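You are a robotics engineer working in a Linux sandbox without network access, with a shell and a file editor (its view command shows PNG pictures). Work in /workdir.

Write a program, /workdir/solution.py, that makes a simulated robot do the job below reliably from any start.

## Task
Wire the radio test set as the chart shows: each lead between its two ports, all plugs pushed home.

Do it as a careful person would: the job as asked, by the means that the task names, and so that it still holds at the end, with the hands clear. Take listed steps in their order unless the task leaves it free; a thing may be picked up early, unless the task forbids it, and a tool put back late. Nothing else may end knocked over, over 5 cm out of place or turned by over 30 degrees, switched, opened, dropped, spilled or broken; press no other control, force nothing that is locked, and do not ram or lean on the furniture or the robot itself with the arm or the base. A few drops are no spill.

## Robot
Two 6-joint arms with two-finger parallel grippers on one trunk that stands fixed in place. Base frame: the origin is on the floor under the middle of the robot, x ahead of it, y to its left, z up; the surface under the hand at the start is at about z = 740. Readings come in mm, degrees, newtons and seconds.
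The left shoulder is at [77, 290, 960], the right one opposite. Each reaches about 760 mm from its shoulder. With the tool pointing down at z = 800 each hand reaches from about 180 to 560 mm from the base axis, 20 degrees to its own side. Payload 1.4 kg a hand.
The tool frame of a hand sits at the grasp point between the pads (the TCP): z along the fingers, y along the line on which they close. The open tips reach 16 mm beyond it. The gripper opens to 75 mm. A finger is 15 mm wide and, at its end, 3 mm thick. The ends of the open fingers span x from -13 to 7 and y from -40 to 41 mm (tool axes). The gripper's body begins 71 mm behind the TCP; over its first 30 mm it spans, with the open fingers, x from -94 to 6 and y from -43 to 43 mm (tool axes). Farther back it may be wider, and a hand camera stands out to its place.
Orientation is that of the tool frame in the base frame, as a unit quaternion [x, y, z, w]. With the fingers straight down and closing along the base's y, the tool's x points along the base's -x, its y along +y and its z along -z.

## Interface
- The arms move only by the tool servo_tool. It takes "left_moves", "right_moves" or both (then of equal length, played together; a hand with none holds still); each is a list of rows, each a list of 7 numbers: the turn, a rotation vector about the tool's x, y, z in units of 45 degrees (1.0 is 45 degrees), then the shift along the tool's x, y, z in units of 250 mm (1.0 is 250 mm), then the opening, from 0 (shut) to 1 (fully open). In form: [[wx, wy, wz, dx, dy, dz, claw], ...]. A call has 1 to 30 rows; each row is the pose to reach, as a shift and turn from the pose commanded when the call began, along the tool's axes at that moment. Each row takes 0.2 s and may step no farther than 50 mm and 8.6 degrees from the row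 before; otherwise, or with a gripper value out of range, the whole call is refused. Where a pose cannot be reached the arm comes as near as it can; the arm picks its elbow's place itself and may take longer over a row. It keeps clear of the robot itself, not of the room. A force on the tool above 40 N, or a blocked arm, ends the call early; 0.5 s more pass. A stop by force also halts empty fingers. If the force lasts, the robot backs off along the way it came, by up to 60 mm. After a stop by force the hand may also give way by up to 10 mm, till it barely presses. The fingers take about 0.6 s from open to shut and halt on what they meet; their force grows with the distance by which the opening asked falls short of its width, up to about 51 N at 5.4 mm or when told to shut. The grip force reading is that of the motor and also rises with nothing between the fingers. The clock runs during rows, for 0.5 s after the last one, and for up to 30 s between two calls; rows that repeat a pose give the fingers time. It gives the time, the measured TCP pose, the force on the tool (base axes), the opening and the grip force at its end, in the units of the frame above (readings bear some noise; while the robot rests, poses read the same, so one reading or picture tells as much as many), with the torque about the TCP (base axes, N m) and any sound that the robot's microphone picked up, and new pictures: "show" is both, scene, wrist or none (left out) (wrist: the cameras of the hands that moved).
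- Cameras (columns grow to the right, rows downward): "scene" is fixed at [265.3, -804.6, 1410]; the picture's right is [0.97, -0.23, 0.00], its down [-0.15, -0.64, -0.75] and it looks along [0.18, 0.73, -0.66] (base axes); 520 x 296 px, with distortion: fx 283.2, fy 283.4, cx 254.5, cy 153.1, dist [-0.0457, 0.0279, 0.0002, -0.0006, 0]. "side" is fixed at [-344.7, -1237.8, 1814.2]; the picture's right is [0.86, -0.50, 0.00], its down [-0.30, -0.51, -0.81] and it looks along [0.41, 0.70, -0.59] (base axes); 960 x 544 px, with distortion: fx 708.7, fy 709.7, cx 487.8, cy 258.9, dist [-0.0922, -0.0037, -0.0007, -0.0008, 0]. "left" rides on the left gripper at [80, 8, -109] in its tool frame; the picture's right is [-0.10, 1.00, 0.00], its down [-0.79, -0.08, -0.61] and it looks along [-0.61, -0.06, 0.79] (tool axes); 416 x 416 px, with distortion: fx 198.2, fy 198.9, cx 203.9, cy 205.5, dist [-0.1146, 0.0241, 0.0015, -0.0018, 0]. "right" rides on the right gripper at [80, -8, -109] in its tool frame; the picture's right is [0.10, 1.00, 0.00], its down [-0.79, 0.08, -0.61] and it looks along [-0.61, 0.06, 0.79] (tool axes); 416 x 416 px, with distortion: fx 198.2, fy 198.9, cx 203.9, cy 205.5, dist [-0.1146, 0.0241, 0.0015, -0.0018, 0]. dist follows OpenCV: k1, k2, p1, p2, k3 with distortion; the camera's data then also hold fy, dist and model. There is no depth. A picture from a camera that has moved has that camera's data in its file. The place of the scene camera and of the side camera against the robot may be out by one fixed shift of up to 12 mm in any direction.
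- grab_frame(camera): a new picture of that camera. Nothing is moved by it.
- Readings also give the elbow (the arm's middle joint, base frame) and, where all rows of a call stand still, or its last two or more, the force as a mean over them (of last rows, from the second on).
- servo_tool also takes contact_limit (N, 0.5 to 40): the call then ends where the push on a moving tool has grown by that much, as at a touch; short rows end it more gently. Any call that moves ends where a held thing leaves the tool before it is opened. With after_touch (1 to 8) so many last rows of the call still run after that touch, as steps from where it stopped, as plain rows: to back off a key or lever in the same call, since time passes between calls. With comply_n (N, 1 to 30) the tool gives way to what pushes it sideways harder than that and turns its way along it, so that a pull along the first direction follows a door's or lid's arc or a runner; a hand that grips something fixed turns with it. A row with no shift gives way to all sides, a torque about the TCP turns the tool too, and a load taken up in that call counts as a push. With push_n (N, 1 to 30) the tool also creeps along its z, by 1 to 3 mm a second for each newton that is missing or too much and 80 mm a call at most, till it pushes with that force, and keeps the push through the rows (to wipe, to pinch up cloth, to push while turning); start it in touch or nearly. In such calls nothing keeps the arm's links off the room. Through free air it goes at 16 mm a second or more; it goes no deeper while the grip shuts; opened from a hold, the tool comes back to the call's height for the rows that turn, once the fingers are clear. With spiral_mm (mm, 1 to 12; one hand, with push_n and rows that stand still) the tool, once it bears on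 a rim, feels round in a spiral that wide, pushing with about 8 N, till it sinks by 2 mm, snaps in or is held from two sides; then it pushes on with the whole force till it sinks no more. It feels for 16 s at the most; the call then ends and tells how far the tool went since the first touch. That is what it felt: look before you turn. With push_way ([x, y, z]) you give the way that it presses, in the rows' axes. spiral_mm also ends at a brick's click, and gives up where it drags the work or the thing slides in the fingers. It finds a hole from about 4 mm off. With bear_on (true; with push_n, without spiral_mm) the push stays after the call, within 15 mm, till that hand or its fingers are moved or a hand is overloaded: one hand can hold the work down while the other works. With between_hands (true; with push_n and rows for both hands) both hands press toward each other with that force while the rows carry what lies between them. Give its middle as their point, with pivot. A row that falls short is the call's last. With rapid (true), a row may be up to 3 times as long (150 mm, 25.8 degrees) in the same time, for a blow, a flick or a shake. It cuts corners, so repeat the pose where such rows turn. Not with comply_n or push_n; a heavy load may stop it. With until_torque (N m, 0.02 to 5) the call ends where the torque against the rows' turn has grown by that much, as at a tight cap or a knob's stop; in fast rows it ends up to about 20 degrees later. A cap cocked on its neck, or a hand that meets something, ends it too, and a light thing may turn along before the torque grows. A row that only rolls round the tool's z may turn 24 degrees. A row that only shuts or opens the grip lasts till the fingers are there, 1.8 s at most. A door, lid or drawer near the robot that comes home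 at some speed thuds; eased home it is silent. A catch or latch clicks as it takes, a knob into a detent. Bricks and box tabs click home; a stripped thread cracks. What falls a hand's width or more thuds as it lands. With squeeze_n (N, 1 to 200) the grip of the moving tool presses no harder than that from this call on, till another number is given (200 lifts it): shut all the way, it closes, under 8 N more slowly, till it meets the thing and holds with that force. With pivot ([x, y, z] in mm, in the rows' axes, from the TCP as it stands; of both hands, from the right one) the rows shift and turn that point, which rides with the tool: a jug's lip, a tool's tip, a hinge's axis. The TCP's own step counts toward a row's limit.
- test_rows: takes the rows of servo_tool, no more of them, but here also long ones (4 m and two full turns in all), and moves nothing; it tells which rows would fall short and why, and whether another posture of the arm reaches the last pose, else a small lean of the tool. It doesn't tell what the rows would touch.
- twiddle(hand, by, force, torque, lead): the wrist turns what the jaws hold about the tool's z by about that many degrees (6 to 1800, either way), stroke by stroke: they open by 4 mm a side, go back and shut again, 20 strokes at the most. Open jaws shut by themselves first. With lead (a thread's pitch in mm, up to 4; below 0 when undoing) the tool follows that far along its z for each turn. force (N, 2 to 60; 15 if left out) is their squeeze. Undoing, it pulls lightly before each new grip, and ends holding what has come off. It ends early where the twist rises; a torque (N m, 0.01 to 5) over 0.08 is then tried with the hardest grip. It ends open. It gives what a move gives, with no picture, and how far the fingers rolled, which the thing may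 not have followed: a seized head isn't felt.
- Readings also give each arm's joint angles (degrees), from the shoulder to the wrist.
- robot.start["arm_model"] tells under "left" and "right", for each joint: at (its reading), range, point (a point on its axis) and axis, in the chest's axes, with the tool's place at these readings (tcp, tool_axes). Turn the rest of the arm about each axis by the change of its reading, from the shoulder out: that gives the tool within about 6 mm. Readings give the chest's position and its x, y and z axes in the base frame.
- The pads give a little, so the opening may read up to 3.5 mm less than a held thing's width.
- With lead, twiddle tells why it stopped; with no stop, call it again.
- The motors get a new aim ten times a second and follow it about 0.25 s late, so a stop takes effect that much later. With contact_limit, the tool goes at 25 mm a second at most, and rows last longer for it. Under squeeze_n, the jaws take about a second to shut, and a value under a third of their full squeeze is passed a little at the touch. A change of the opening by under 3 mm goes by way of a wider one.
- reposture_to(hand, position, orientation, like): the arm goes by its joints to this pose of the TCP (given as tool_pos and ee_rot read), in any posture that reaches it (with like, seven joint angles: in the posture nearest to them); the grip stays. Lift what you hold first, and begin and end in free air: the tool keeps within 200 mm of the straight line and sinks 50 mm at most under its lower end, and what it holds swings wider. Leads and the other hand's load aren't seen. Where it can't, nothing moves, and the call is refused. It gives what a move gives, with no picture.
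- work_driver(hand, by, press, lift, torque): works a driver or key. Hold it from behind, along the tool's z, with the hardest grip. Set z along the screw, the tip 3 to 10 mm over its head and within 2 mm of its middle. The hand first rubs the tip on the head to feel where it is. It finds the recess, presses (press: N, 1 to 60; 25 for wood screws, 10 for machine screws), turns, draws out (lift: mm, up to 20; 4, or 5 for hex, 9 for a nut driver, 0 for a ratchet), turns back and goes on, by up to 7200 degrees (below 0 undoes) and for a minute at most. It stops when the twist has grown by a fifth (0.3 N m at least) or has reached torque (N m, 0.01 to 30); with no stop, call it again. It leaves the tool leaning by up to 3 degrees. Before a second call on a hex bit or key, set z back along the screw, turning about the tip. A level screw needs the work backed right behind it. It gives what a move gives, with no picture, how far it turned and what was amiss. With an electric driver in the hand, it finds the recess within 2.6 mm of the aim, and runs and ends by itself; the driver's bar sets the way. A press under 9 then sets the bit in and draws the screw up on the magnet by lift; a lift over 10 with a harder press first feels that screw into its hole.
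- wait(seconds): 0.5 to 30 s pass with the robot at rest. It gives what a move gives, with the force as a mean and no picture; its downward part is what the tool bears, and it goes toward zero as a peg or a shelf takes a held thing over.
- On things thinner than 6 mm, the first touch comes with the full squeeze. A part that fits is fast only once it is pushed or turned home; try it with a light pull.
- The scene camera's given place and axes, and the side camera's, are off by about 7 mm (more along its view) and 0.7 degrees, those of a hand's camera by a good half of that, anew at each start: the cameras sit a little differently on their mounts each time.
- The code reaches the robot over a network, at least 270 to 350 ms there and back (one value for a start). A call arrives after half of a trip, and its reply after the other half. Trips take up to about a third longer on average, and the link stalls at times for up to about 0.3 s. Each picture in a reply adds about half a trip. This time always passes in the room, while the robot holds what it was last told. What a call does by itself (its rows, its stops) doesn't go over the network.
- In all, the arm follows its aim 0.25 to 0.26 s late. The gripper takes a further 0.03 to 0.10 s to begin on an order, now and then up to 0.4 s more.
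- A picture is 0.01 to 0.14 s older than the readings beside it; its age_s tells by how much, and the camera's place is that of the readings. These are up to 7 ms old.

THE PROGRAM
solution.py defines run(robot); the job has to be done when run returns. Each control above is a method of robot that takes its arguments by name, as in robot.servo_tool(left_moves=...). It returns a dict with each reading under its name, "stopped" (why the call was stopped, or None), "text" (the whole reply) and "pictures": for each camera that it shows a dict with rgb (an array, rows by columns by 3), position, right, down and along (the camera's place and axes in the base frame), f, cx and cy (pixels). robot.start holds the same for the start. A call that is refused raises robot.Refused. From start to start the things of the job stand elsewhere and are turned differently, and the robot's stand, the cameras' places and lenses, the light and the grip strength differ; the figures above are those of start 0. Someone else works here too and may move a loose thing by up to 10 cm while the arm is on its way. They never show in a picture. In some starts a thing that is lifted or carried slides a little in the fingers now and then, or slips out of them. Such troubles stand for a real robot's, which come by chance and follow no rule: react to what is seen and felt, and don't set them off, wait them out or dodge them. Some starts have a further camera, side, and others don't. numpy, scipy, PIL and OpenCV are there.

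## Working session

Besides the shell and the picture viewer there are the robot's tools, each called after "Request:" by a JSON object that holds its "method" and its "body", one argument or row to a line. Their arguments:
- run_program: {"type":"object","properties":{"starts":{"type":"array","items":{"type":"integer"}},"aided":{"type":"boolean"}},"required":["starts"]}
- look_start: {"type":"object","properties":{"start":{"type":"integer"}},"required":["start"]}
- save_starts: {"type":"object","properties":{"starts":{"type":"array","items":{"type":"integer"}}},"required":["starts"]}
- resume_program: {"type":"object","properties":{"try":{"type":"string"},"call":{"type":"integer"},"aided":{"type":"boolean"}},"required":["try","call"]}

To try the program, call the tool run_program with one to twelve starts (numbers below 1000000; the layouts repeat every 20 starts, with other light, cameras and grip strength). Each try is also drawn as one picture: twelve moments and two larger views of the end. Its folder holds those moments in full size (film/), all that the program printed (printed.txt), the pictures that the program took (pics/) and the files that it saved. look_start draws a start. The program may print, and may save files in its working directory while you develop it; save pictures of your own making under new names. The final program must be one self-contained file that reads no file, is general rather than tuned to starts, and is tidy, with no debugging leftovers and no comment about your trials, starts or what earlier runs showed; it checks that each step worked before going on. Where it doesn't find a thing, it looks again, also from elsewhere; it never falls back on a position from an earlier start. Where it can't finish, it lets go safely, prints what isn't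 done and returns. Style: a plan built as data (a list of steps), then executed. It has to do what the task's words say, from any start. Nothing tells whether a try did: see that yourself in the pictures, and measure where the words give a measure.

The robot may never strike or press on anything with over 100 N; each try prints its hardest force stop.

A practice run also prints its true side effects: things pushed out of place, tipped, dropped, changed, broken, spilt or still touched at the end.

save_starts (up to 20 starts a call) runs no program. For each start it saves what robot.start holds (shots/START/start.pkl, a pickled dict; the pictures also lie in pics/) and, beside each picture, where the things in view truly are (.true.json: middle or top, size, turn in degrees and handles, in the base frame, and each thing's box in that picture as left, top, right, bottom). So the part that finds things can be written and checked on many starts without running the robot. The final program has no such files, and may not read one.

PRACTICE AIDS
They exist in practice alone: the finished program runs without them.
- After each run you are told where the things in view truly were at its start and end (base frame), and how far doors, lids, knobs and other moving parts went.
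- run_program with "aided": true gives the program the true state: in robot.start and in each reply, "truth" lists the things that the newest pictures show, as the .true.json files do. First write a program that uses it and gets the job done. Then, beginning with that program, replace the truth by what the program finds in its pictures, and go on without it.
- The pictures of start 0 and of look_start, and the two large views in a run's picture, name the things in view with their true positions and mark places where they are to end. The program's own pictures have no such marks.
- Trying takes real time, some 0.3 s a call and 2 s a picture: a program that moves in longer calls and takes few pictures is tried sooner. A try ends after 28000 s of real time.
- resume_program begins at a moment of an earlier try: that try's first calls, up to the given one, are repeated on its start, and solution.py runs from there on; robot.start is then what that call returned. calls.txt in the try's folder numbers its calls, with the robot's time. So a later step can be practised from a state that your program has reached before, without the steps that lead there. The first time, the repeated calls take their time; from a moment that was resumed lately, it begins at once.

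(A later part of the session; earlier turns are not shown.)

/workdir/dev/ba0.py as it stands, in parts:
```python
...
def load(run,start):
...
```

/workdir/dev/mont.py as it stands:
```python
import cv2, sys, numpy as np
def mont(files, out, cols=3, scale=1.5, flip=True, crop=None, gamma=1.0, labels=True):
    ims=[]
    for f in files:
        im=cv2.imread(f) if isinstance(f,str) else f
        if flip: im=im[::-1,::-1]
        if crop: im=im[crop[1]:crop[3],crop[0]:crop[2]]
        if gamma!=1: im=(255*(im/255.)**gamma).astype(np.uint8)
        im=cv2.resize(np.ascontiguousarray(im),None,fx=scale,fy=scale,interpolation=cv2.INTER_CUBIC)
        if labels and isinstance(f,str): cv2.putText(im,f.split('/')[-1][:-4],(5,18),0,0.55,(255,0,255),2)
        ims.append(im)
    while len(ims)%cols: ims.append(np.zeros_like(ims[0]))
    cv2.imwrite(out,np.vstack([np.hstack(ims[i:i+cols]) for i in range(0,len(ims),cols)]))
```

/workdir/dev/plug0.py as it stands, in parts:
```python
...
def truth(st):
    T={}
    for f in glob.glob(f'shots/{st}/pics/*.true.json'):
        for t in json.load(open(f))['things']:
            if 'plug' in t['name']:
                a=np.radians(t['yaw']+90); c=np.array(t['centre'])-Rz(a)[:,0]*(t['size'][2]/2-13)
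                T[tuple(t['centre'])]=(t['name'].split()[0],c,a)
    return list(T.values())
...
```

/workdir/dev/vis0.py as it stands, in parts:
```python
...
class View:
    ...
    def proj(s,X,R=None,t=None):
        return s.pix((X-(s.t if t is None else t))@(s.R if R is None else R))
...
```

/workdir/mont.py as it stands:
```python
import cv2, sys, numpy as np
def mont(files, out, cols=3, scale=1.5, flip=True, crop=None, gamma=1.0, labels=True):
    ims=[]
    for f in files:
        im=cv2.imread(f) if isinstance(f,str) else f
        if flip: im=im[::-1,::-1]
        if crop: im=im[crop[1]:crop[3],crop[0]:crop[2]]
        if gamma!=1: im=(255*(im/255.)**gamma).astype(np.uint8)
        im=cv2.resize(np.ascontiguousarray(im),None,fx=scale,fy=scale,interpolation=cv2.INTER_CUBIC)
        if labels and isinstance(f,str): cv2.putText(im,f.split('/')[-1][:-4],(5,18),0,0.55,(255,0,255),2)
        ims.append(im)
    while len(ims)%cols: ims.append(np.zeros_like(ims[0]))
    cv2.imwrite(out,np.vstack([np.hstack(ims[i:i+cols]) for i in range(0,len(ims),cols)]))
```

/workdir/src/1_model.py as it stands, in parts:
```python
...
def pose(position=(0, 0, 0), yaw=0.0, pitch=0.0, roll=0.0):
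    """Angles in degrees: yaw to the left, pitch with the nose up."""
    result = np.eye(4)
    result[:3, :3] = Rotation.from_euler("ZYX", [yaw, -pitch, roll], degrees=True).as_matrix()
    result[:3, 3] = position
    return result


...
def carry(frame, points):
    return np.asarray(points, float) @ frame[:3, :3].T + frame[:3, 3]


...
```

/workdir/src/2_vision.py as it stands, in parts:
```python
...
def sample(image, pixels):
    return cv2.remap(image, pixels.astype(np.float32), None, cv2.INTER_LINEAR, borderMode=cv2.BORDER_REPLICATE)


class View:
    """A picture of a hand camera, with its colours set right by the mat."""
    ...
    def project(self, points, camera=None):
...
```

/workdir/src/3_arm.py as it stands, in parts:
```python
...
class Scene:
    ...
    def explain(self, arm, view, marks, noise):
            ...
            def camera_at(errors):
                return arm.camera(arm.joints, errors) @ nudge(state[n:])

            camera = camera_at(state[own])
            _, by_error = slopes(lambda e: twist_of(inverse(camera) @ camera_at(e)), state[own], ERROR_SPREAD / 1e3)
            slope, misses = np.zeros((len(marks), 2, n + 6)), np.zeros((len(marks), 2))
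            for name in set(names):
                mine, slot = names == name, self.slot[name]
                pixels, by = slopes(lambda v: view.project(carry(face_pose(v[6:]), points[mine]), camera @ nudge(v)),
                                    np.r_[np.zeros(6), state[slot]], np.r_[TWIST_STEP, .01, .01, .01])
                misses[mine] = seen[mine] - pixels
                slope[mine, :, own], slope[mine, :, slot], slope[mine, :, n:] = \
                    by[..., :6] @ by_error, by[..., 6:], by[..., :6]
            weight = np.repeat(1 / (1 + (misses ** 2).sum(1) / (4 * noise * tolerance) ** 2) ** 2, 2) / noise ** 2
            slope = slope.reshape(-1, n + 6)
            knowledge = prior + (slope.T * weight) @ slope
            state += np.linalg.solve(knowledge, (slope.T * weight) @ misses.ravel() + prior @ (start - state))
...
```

```bash
cd /workdir; sed -i 's/points\[mine\]), camera @ nudge(v)),/points[mine]), camera @ nudge(v[:6])),/' src/3_arm.py; wc -l src/*; python dev/t1.py 2>&1 | cut -c1-330
```

```text
  184 src/1_model.py
  344 src/2_vision.py
  280 src/3_arm.py
  808 total
left 6 [ -1.75  -0.62 -12.25   0.01  -0.02  -0.48]
right 6 [  1.6    3.76 -12.82  -0.02  -0.     0.08]
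0 l 8 2.9 0.3 yel 0.45 d[-1,-10,0] -2 | yel 0.38 d[-3,-10,0] -4 | red 0.78 d[-7,-9,0] -6 | blu 0.86 d[-3,-5,0] -2 | blu 0.92 d[0,-7,0] -2 | bla 0.35 AT[374,599,747] 178
1 l 5 0.5 0.4 yel 0.44 d[5,-6,0] 175 | blu 0.91 d[4,-4,0] -2 | blu 0.76 d[2,-3,-1] -2
2 l 0 0.2 0.5 yel 0.64 d[6,-13,0] -2 | red 0.85 d[3,-13,0] -0 | red 0.82 d[0,-17,0] -4 | blu 0.90 d[4,-6,0] -2 | blu 0.91 d[7,-5,0] -3
3 l 0 0.2 0.6 yel 0.67 d[12,-6,0] -1 | red 0.84 d[6,-10,0] 0 | red 0.77 d[5,-15,0] -2 | blu 0.88 d[11,-1,0] -3 | blu 0.90 d[8,-3,0] -2
4 l 6 0.1 0.5 yel 0.55 d[5,-7,-1] 1 | red 0.79 d[1,-8,-1] -1 | red 0.51 d[-1,-7,0] -4
5 l 0 0.1 0.5 yel 0.66 d[12,-5,0] 1 | yel 0.68 d[13,-2,0] 0 | red 0.82 d[7,-8,0] -0 | red 0.91 d[9,-6,0] -0 | blu 0.83 d[9,-1,0] -3 | blu 0.78 d[11,2,0] 1 | whi 0.86 d[7,-13,0] -2
6 l 11 0.1 0.5 yel 0.52 d[6,-8,0] 2 | red 0.68 d[3,-8,-1] 179 | red 0.84 d[2,-9,0] 1 | bla 0.38 AT[487,-278,747] -91 | bla 0.58 AT[572,129,747] 30
7 l 0 0.1 0.6 yel 0.58 d[11,-9,0] 1 | yel 0.64 d[13,-8,0] 2 | red 0.86 d[5,-9,0] -1 | red 0.82 d[8,-9,0] -1 | blu 0.74 d[10,-8,0] 0 | whi 0.90 d[3,-10,0] -0 | whi 0.91 d[2,-12,0] -3 | whi 0.46 AT[497,117,747] 74 | bla 0.64 AT[454,-311,747] -29 | bla 0.44 AT[496,-236,747] -27
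8 l 8 0.1 0.5 yel 0.57 d[9,-10,0] 2 | red 0.85 d[6,-11,0] 1 | red 0.85 d[4,-10,0] -1 | ora 0.40 d[-2,-10,0] -7 | whi 0.48 AT[498,116,747] 95 | whi 0.87 d[2,-11,0] -0 | bla 0.55 AT[500,-228,747] 149
9 l 0 0.0 1.1 red 0.75 d[-11,4,-1] 2 | red 0.73 d[-15,6,0] -1 | whi 0.85 d[-23,14,0] -1 | whi 0.77 AT[391,-227,747] 1 | whi 0.54 AT[457,-167,747] -93 | bla 0.69 AT[423,-271,747] -26
10 l 10 0.3 0.6 whi 0.53 d[3,-12,0] -3 | whi 0.56 d[4,-17,-1] -8 | bla 0.66 AT[459,-320,747] -146
11 l 11 0.3 1.0 whi 0.54 d[5,-15,-1] -9 | whi 0.42 d[2,-14,0] -4 | bla 0.61 AT[459,-323,747] -141
12 l 14 0.1 0.4 yel 0.55 d[10,-10,0] 2 | yel 0.55 d[11,-9,0] 2 | red 0.80 d[4,-9,0] -1 | red 0.86 d[6,-10,0] -0 | whi 0.41 AT[501,118,747] 64
13 l 8 0.1 0.4 yel 0.58 d[12,-10,-1] 1 | yel 0.58 d[10,-11,0] -4 | red 0.83 d[6,-10,0] -1 | red 0.76 d[5,-9,-1] -4 | whi 0.71 d[5,-18,0] -13
14 l 14 0.2 0.5 yel 0.67 d[11,-11,-1] -2 | yel 0.57 d[9,-11,0] -4 | red 0.83 d[6,-10,0] -1 | red 0.74 d[4,-10,0] -7 | blu 0.86 d[10,-9,0] -0 | blu 0.88 d[8,-8,0] -1 | whi 0.77 d[4,-16,0] -17
15 l 11 0.1 0.4 yel 0.42 d[12,-17,-2] -1
16 l 8 0.1 0.5 yel 0.46 d[11,-12,0] -5 | red 0.48 d[7,-11,0] -5 | red 0.48 d[4,-10,0] -11 | blu 0.94 d[10,-10,0] -2 | blu 0.83 d[9,-8,0] -4
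17 l 6 0.3 0.6 bla 0.37 AT[586,392,747] 26 | bla 0.37 AT[586,392,747] 26
18 l 9 0.2 0.7 yel 0.39 d[11,-12,0] -3 | red 0.51 d[7,-15,0] -18 | blu 0.88 d[10,-9,0] -3 | blu 0.76 d[9,-9,-1] -11
19 l 0 0.0 0.4 blu 0.82 d[11,-10,0] -6 | blu 0.62 d[8,-8,0] -8
20 l 3 0.2 0.3 red 0.45 d[6,-11,0] -4 | red 0.45 d[4,-11,0] -5 | blu 0.90 d[11,-10,0] -2 | blu 0.77 d[9,-9,-1] -6
21 l 11 0.1 0.3 yel 0.46 d[12,-11,0] 1
22 r 0 1.0 0.4 ora 0.56 d[30,4,0] 1 | ora 0.65 d[25,5,0] 1 | whi 0.36 AT[165,-358,747] -72 | whi 0.54 AT[162,-292,747] 92 | whi 0.90 AT[447,-231,747] 6 | bla 0.69 AT[484,-282,747] 159
23 r 0 0.1 0.7 ora 0.59 d[24,-9,1] 1 | ora 0.48 AT[461,-475,747] 30 | whi 0.63 AT[456,-232,747] -5 | whi 0.80 AT[441,-132,747] 7
24 r 0 0.0 1.7 ora 0.40 AT[394,-401,747] 17 | ora 0.53 AT[460,-490,747] 25 | whi 0.54 AT[454,-133,748] -10 | whi 0.54 AT[472,-238,747] -4 | bla 0.42 AT[501,-299,747] -35 | bla 0.38 AT[555,-402,747] 55 | bla 0.41 AT[554,-396,747] 55 | bla 0.38 AT[553,-396,747] 56 | bla 0.38 AT[553,-395,747] 55 | bla 0.39 AT[554,-393,747] 54 | bla
25 r 0 0.0 0.6 ora 0.45 d[22,-16,0] -17 | ora 0.40 AT[440,-474,747] 35 | whi 0.46 AT[440,-149,747] 16 | whi 0.53 AT[451,-247,747] -3
26 r 0 0.0 0.6 red 0.82 AT[413,2,747] -3 | ora 0.55 d[23,5,0] -2 | ora 0.56 d[24,5,0] -1 | whi 0.44 AT[157,-17,747] -88 | whi 0.37 AT[155,22,747] 91 | whi 0.45 AT[155,34,747] -88 | whi 0.88 d[25,13,0] 1
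27 r 0 0.0 0.3 red 0.84 AT[411,2,747] -6 | red 0.83 AT[422,101,747] -4 | ora 0.52 d[22,3,0] -4 | whi 0.84 d[26,8,0] 0 | whi 0.84 d[22,12,0] -0
28 r 0 0.0 0.4 yel 0.59 AT[463,140,747] 1 | red 0.85 d[22,19,0] 1 | red 0.81 AT[422,92,747] -7 | ora 0.49 d[17,8,0] -4 | whi 0.90 d[20,8,0] 1 | whi 0.85 d[21,6,0] 1 | bla 0.40 AT[474,-287,747] -161
29 r 0 0.1 0.5 yel 0.67 AT[451,129,747] -1 | yel 0.66 AT[454,230,747] 0 | red 0.81 d[16,16,0] 1 | red 0.82 d[17,24,0] 2 | blu 0.77 AT[370,242,747] -8 | whi 0.88 d[18,10,0] -1 | whi 0.93 d[18,10,0] 1 | bla 0.44 AT[472,-288,747] -24
30 r 0 0.0 0.4 yel 0.51 AT[463,134,747] -13 | yel 0.43 AT[466,255,747] 4 | red 0.48 d[20,7,0] 5 | red 0.65 d[16,24,1] 0 | bla 0.37 AT[529,161,747] 67
31 r 0 0.0 0.4 yel 0.47 AT[465,220,748] -8 | red 0.71 d[15,10,1] 2 | red 0.65 d[12,1,0] 5 | whi 0.49 d[12,-3,0] -9 | bla 0.93 AT[641,132,747] -151
32 r 0 0.0 0.4 yel 0.58 AT[463,132,747] -10 | yel 0.48 AT[478,248,747] -10 | red 0.82 d[19,9,2] -1 | red 0.67 AT[424,85,748] -11 | bla 0.35 AT[512,146,747] 118
33 r 0 0.0 0.5 yel 0.39 AT[463,143,748] -2 | red 0.55 d[19,10,1] 6 | red 0.61 AT[413,89,748] -4 | whi 0.73 d[25,-8,0] -3
34 r 0 0.0 0.4 red 0.54 AT[413,-8,747] 4 | whi 0.68 d[27,-5,0] 4 | whi 0.69 AT[445,-266,747] 1 | bla 0.49 AT[476,-306,747] -179
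35 r 0 0.0 0.3 red 0.53 AT[413,13,748] 8 | whi 0.47 AT[446,-167,747] -178 | whi 0.60 AT[457,-272,747] 3
36 r 0 0.0 0.4 red 0.82 AT[412,0,747] -3 | red 0.81 AT[421,99,747] -3 | ora 0.48 d[22,4,0] -3 | ora 0.47 d[23,5,0] -2 | whi 0.84 d[22,12,0] 1 | whi 0.89 d[23,8,0] 1 | bla 0.61 AT[480,-293,747] -26
37 r 0 0.0 0.4 red 0.73 AT[417,20,747] 1 | whi 0.54 AT[460,-244,747] 16 | whi 0.62 AT[448,-142,747] -1
38 r 0 0.0 1.3 ora 0.49 d[24,-18,0] -9 | ora 0.38 AT[443,-493,747] -121 | ora 0.51 AT[456,-486,747] 23 | whi 0.47 AT[450,-241,747] -163 | whi 0.62 AT[444,-141,748] -4 | bla 0.42 AT[517,-301,747] -115
39 r 0 0.0 0.3 ora 0.40 d[22,-8,0] -161 | ora 0.63 AT[450,-462,747] 34 | whi 0.63 AT[459,-233,747] 18 | whi 0.81 AT[447,-133,747] 5
40 r 0 0.0 0.6 ora 0.53 AT[451,-458,747] 21 | ora 0.67 d[22,-3,2] -1 | whi 0.71 AT[456,-219,747] 10 | whi 0.77 AT[442,-121,747] 14 | bla 0.37 AT[539,-299,747] 66 | bla 0.68 AT[492,-275,747] -19 | bla 0.36 AT[447,-147,747] 12
41 r 0 0.0 1.0 ora 0.69 d[11,-6,3] -2 | ora 0.53 AT[438,-466,748] 38 | ora 0.52 AT[446,-460,747] 35 | whi 0.69 AT[446,-222,747] 12 | bla 0.43 AT[483,-277,747] 106 | bla 0.40 AT[671,-363,747] 15
42 r 0 0.0 0.4 ora 0.54 d[26,-2,0] 0 | ora 0.55 AT[442,-459,747] 31 | whi 0.86 d[25,16,0] 5 | whi 0.87 d[27,9,0] 2 | bla 0.72 AT[486,-292,747] -27 | bla 0.71 AT[486,-292,747] -27
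43 r 0 0.0 0.4 whi 0.45 AT[441,-152,747] -164 | whi 0.61 AT[457,-256,748] 8
['switch', 'analyser', 'chamber'] [ 474.55  -42.58   -1.43  482.55  277.49   -1.38  515.72 -148.74   -7.86]
left 6 [ 4.1   0.16  2.8  -0.01  0.01  0.13]
right 6 [-0.66 -0.62  7.44  0.01 -0.   -0.11]
0 l 0 2.3 0.0 
1 l 4 2.0 0.3 blu 0.82 d[5,8,0] 3 | blu 0.81 d[10,9,0] 3 | bla 0.39 AT[551,246,747] 87
2 l 0 0.3 0.4 yel 0.42 d[3,21,0] 1 | blu 0.86 d[-3,17,0] 3 | bla 0.36 AT[408,476,747] -156
3 l 0 0.1 0.3 yel 0.43 d[1,18,0] -1 | red 0.36 AT[422,-118,747] 170 | blu 0.84 d[-3,17,0] 3 | blu 0.86 d[-2,17,0] 3
4 l 0 0.1 0.3 yel 0.48 d[11,0,0] 179 | yel 0.42 d[19,-6,0] -1 | red 0.61 AT[451,-178,747] -3 | blu 0.74 d[-13,1,-1] 9 | blu 0.79 d[-4,6,0] 4
5 l 2 0.2 0.3 yel 0.42 d[8,13,0] 1 | yel 0.42 d[3,10,0] 3 | red 0.45 d[11,25,0] 3 | red 0.36 AT[429,-210,747] 159 | blu 0.85 d[-10,11,0] 7 | blu 0.85 d[-6,12,0] 6 | whi 0.83 AT[471,-177,747] -0
6 l 0 0.1 0.2 blu 0.67 d[-23,-7,-1] 12 | whi 0.54 d[21,2,0] -0
7 l 0 0.2 0.3 yel 0.42 d[0,8,0] 3 | yel 0.43 d[-4,6,0] 4 | red 0.50 d[2,18,0] 1 | red 0.42 d[11,25,0] 2 | blu 0.85 d[-9,14,0] 7 | whi 0.85 d[3,23,0] 0 | whi 0.84 AT[467,-264,747] -2
8 l 0 0.2 0.3 yel 0.43 d[-9,-3,0] 6 | yel 0.38 d[-4,0,0] 4 | red 0.55 d[2,9,0] 1 | ora 0.36 AT[387,-386,747] -28 | whi 0.74 AT[543,-11,747] -170 | whi 0.85 d[5,13,0] 2 | whi 0.48 AT[539,-94,747] 89 | bla 0.39 AT[401,-322,747] -128
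9 l 0 0.0 0.5 yel 0.44 d[-19,6,0] 4 | yel 0.42 d[-16,8,0] 3 | red 0.41 d[-14,21,0] -172 | whi 0.40 AT[513,-37,747] -74 | whi 0.83 AT[443,-180,747] 3 | whi 0.81 AT[447,-255,747] 2 | whi 0.40 AT[516,-263,747] 76 | whi 0.45 AT[523,-299,747] 129 | bla 0.38 AT[383,-300,747] -124
10 l 0 0.0 0.3 red 0.52 d[6,0,-1] -8 | red 0.53 d[16,-6,0] -6 | whi 0.71 d[20,-9,-1] -4 | whi 0.74 AT[495,-321,746] 2 | bla 0.68 AT[413,-357,747] 35
11 l 0 0.0 0.3 red 0.58 d[16,-8,0] -3 | red 0.60 AT[443,-266,747] -7 | whi 0.76 AT[494,-234,746] -4
12 l 0 0.0 0.3 red 0.45 d[17,5,0] 23 | blu 0.70 d[-19,-6,0] 14 | blu 0.81 d[-12,2,0] 9 | whi 0.81 d[27,2,0] 2
13 l 0 0.0 0.2 yel 0.44 d[4,5,-1] -2 | red 0.42 d[17,15,0] 163 | blu 0.84 d[-7,6,0] 4 | whi 0.50 AT[625,237,747] 96 | whi 0.54 AT[627,217,747] -75
14 l 0 0.0 0.3 yel 0.43 d[9,6,-1] -1 | red 0.43 d[21,16,0] 164 | blu 0.81 d[-7,5,0] 4 | blu 0.84 d[-2,8,0] 4 | whi 0.56 AT[613,220,747] 87
15 l 0 0.0 0.3 blu 0.76 d[-1,-2,0] 3
16 l 0 0.0 0.2 blu 0.81 d[-6,5,0] 3 | blu 0.81 d[1,7,0] 1
17 l 0 0.0 0.1 blu 0.69 d[9,3,0] -177
18 l 0 0.0 0.3 blu 0.83 d[-3,21,0] -5
19 l 0 0.0 0.3 blu 0.76 d[1,22,0] -5
20 l 0 0.0 0.1 blu 0.80 d[-3,16,0] -3
21 l 0 0.0 0.2 yel 0.36 d[22,-9,1] 8 | blu 0.60 d[1,5,-1] -178
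22 r 0 0.7 0.3 red 0.60 d[5,-25,0] 3 | ora 0.45 d[8,-16,0] -0 | whi 0.90 d[6,-20,0] 2 | bla 0.82 AT[396,-360,747] 27
23 r 0 0.0 0.3 red 0.85 d[25,-9,0] -1 | red 0.67 d[23,-10,0] -0 | ora 0.68 d[18,-14,2] -1 | whi 0.85 AT[494,-305,748] -3 | whi 0.78 AT[492,-213,747] -2 | bla 0.86 AT[408,-353,749] 29 | bla 0.66 AT[460,-438,748] 33
24 r 0 0.0 0.4 red 0.72 AT[445,-259,748] -8 | red 0.73 AT[451,-164,748] -6 | ora 0.38 d[19,-23,0] 171 | whi 0.73 AT[509,-316,747] 9 | whi 0.68 AT[521,-217,747] -170 | bla 0.81 AT[405,-355,750] 30 | bla 0.79 AT[458,-448,748] 22
25 r 0 0.0 0.4 red 0.84 d[26,-7,1] -4 | red 0.81 d[23,-11,1] -1 | red 0.84 d[26,-7,1] -4 | ora 0.43 d[13,-12,0] -3 | whi 0.83 AT[493,-219,748] 0 | whi 0.79 AT[492,-313,748] 4 | bla 0.79 AT[403,-351,750] 25 | bla 0.81 AT[448,-438,748] 19
26 r 0 0.0 0.4 yel 0.47 d[8,-16,0] 2 | yel 0.46 d[9,-20,0] 1 | red 0.85 d[6,-5,0] -1 | red 0.73 d[7,-9,0] 0 | ora 0.44 d[8,3,0] -3 | whi 0.93 d[6,-7,0] -1 | bla 0.83 AT[396,-341,747] 25 | bla 0.84 AT[435,-417,747] 25
27 r 0 0.0 0.3 yel 0.63 d[24,0,0] 3 | yel 0.64 d[27,2,0] 3 | red 0.82 d[17,1,0] -1 | red 0.84 d[20,-1,0] -2 | ora 0.53 d[12,7,0] -6 | whi 0.88 d[19,-2,0] -1 | whi 0.91 d[21,-2,0] -1 | bla 0.86 AT[402,-336,747] 22 | bla 0.88 AT[440,-415,747] 21
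28 r 0 0.0 0.3 yel 0.55 d[4,-4,0] 1 | yel 0.54 d[6,-7,0] 3 | red 0.67 d[1,6,0] -4 | ora 0.35 d[4,16,0] -12 | whi 0.92 d[3,2,0] -1 | whi 0.83 d[2,5,0] -5 | bla 0.76 AT[390,-327,747] 24 | bla 0.80 AT[427,-402,747] 24
29 r 0 0.0 0.4 yel 0.46 d[10,0,0] 1 | yel 0.54 d[10,-4,0] 1 | red 0.60 d[6,13,0] -1 | red 0.68 d[7,7,0] -1 | blu 0.87 d[10,-5,0] 8 | whi 0.84 d[5,13,0] -5 | whi 0.88 d[5,9,0] -4 | whi 0.41 AT[551,-91,747] 163
30 r 0 0.0 0.3 yel 0.75 d[21,10,3] -2 | red 0.60 d[9,6,0] -5 | blu 0.67 AT[587,267,747] 2
31 r 0 0.0 0.3 red 0.36 AT[400,-122,747] -0 | blu 0.51 AT[585,231,747] -160 | whi 0.43 AT[447,-262,747] -22 | whi 0.56 AT[446,-179,747] -22
32 r 0 0.0 0.2 yel 0.59 d[21,8,0] -2 | yel 0.77 AT[417,71,749] -9 | red 0.73 d[12,4,0] -4
33 r 0 0.0 0.3 yel 0.71 d[19,4,1] 2 | red 0.50 d[2,11,-1] -12 | red 0.69 d[8,3,-1] -6 | blu 0.65 AT[565,244,747] 8 | whi 0.50 d[2,7,0] -11 | whi 0.56 d[8,1,0] -4
34 r 0 0.0 0.3 red 0.63 d[14,-2,0] 175 | red 0.54 d[6,4,0] -9 | whi 0.58 d[10,-3,0] -11 | whi 0.61 d[13,-6,0] -11
35 r 0 0.0 0.3 yel 0.69 d[24,2,4] -2 | red 0.74 d[24,-5,1] -1 | red 0.68 d[21,-10,1] -1 | whi 0.71 AT[500,-223,747] 7 | whi 0.62 AT[497,-320,747] 3
36 r 0 0.0 0.4 yel 0.52 d[8,-16,0] 3 | yel 0.48 d[9,-21,0] 1 | red 0.46 d[-2,-3,0] 159 | red 0.71 d[7,-10,0] -0 | ora 0.41 d[8,5,0] -7 | ora 0.38 d[0,3,0] -162 | ora 0.39 d[9,2,0] -3 | whi 0.95 d[7,-5,0] -2 | whi 0.56 AT[545,-122,747] -73 | bla 0.80 AT[396,-342,747] 25 | bla 0.83 AT[434,-418,747] 24
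37 r 0 0.0 0.3 yel 0.53 d[22,-8,0] 6 | yel 0.49 d[23,-11,0] 7 | red 0.86 d[20,-5,0] -2 | red 0.84 d[22,-4,0] 0 | whi 0.91 d[25,-7,1] -2 | whi 0.87 d[26,-4,0] -2 | bla 0.86 AT[403,-346,749] 27
38 r 0 0.0 0.3 red 0.85 d[27,-10,1] -4 | red 0.77 AT[449,-164,747] -4 | ora 0.64 d[16,-16,1] 0 | whi 0.83 AT[498,-310,748] -0 | whi 0.83 AT[498,-215,748] -4 | bla 0.72 AT[407,-354,750] 31 | bla 0.75 AT[452,-442,748] 27
39 r 0 0.0 0.4 yel 0.46 AT[390,-67,747] -1 | red 0.80 d[12,-17,0] 3 | red 0.75 d[11,-24,0] 6 | ora 0.60 d[10,-12,0] -2 | ora 0.68 d[11,-13,0] -1 | whi 0.90 d[14,-17,0] 2 | bla 0.86 AT[401,-355,747] 25 | bla 0.91 AT[442,-433,748] 27
40 r 0 0.0 0.3 red 0.57 d[5,-25,0] 12 | red 0.39 AT[421,-201,747] -158 | ora 0.55 d[8,-14,0] 2 | whi 0.66 d[9,-21,0] 16 | bla 0.86 AT[439,-432,747] 26 | bla 0.84 AT[396,-358,746] 27
41 r 0 0.0 0.3 red 0.46 AT[417,-281,746] 11 | red 0.36 AT[415,-207,747] 18 | ora 0.62 d[8,-17,-2] 1 | whi 0.55 d[5,-25,0] 3 | whi 0.51 AT[455,-248,747] 7 | bla 0.82 AT[395,-362,746] 26 | bla 0.77 AT[437,-436,748] 26
42 r 0 0.0 0.3 yel 0.39 AT[389,-70,747] -5 | red 0.70 d[7,-29,0] 3 | red 0.73 d[8,-23,0] -1 | ora 0.49 d[11,-15,0] -3 | ora 0.59 d[10,-16,0] -1 | whi 0.88 d[8,-25,0] 0 | whi 0.93 d[9,-21,0] -1 | whi 0.46 AT[544,-175,747] -75 | bla 0.83 AT[398,-359,747] 26 | bla 0.90 AT[438,-436,747] 25
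43 r 0 0.0 0.3 yel 0.42 d[22,-1,0] -14 | red 0.66 d[18,-7,0] 179 | red 0.76 d[19,-5,1] -2 | whi 0.71 d[24,-15,0] -0 | bla 0.81 AT[396,-343,748] 22 | bla 0.85 AT[437,-426,748] 18
['switch', 'analyser', 'chamber'] [ 555.61 -161.86    4.07  530.41   95.44    7.98  543.28 -379.32   -8.44]
```

```bash
cd /workdir; cat > dev/col1.py <<'E'
import sys,pickle,time; sys.path.insert(0,'dev')
from t1 import *
import ba1
S={}
for run,st in (('003_start0',0),('003_start2',2)):
    V,P,g=pickle.load(open(f'v/{run}_ba.pkl','rb')); T=plug0.truth(st)
    for v in V:
        w=View(v.e['r']['pictures'][v.side]); w.pose=pose(v.t); w.pose[:3,:3]=v.R
        gain=(w.rgb.sum((0,1))/v.rgb.sum((0,1)))
        S.setdefault((st,v.side,'gain'),[]).append(gain[None])
        for col,c,a,r in v.plugs:
            p=pose(c,np.degrees(a)); sh=r[0]-v.proj(c)
            m=np.zeros((416,416),np.uint8); cv2.fillConvexPoly(m,cv2.convexHull((w.project(carry(p,SHAPES[col].body))+sh).round().astype(np.int32)),1)
            S.setdefault((st,v.side,col),[]).append(w.rgb[cv2.erode(m,np.ones((5,5)))>0])
            if col!='yellow' and np.linalg.norm(c-v.t)<170: S.setdefault((st,v.side,'brass'),[]).append(sample(w.rgb,(w.project(carry(p,[(x,0,0) for x in (20,21,22,23)]))+sh)[None])[0])
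for k in sorted(S,key=lambda k:k[2]):
    a=np.vstack(S[k])
    if len(a)<5: continue
    o=np.argsort(a.sum(1)); n=len(a)
    print(k,n,*[np.round(np.median(a[o[int(n*f):int(n*(f+.2))]],0),2 if k[2]=='gain' else 0) for f in (0,.4,.8)])
E
python dev/col1.py
```

```text
(0, 'left', 'blue') 5646 [ 34.  69. 138.] [ 52.  98. 177.] [ 68. 112. 192.]
(2, 'left', 'blue') 1954 [ 35.  65. 127.] [ 48.  88. 165.] [ 71. 113. 192.]
(2, 'right', 'blue') 114 [ 26.  51. 105.] [ 36.  71. 144.] [ 59.  97. 178.]
(0, 'left', 'brass') 28 [91. 71. 34.] [130. 102.  63.] [198. 113.  72.]
(0, 'right', 'brass') 36 [164.  84.  46.] [171. 117.  54.] [208. 168. 139.]
(2, 'right', 'brass') 8 [154. 120.  55.] [180. 137.  63.] [181. 148.  75.]
(0, 'left', 'gain') 22 [0.87 0.83 0.82] [0.95 0.9  0.9 ] [1.05 0.97 0.97]
(0, 'right', 'gain') 22 [0.9  0.9  0.91] [0.96 0.95 0.96] [1.02 1.   1.01]
(2, 'left', 'gain') 22 [0.89 0.9  0.89] [0.97 0.97 0.98] [1.08 1.06 1.08]
(2, 'right', 'gain') 22 [0.97 0.96 0.94] [1.05 1.02 1.02] [1.13 1.09 1.1 ]
(0, 'right', 'orange') 4858 [182.  99.  31.] [207. 124.  42.] [218. 142.  56.]
(2, 'right', 'orange') 5336 [181.  97.  32.] [222. 142.  47.] [226. 152.  63.]
(0, 'left', 'red') 5165 [160.  38.  34.] [197.  50.  47.] [219.  62.  59.]
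(0, 'right', 'red') 4624 [162.  39.  35.] [196.  51.  46.] [210.  61.  57.]
(2, 'right', 'red') 4193 [136.  35.  31.] [174.  46.  42.] [202.  66.  62.]
(0, 'left', 'white') 80 [188. 186. 182.] [223. 216. 215.] [236. 229. 228.]
(0, 'right', 'white') 4263 [172. 171. 164.] [209. 204. 202.] [225. 219. 218.]
(2, 'right', 'white') 1886 [171. 169. 164.] [206. 202. 198.] [228. 223. 220.]
(0, 'left', 'yellow') 5544 [149. 122.  25.] [221. 187.  42.] [244. 206.  55.]
(0, 'right', 'yellow') 2981 [131. 109.  22.] [187. 154.  29.] [222. 189.  50.]
(2, 'left', 'yellow') 5554 [169. 144.  31.] [230. 202.  48.] [240. 210.  53.]
(2, 'right', 'yellow') 7020 [164. 139.  24.] [224. 197.  42.] [232. 205.  51.]
```

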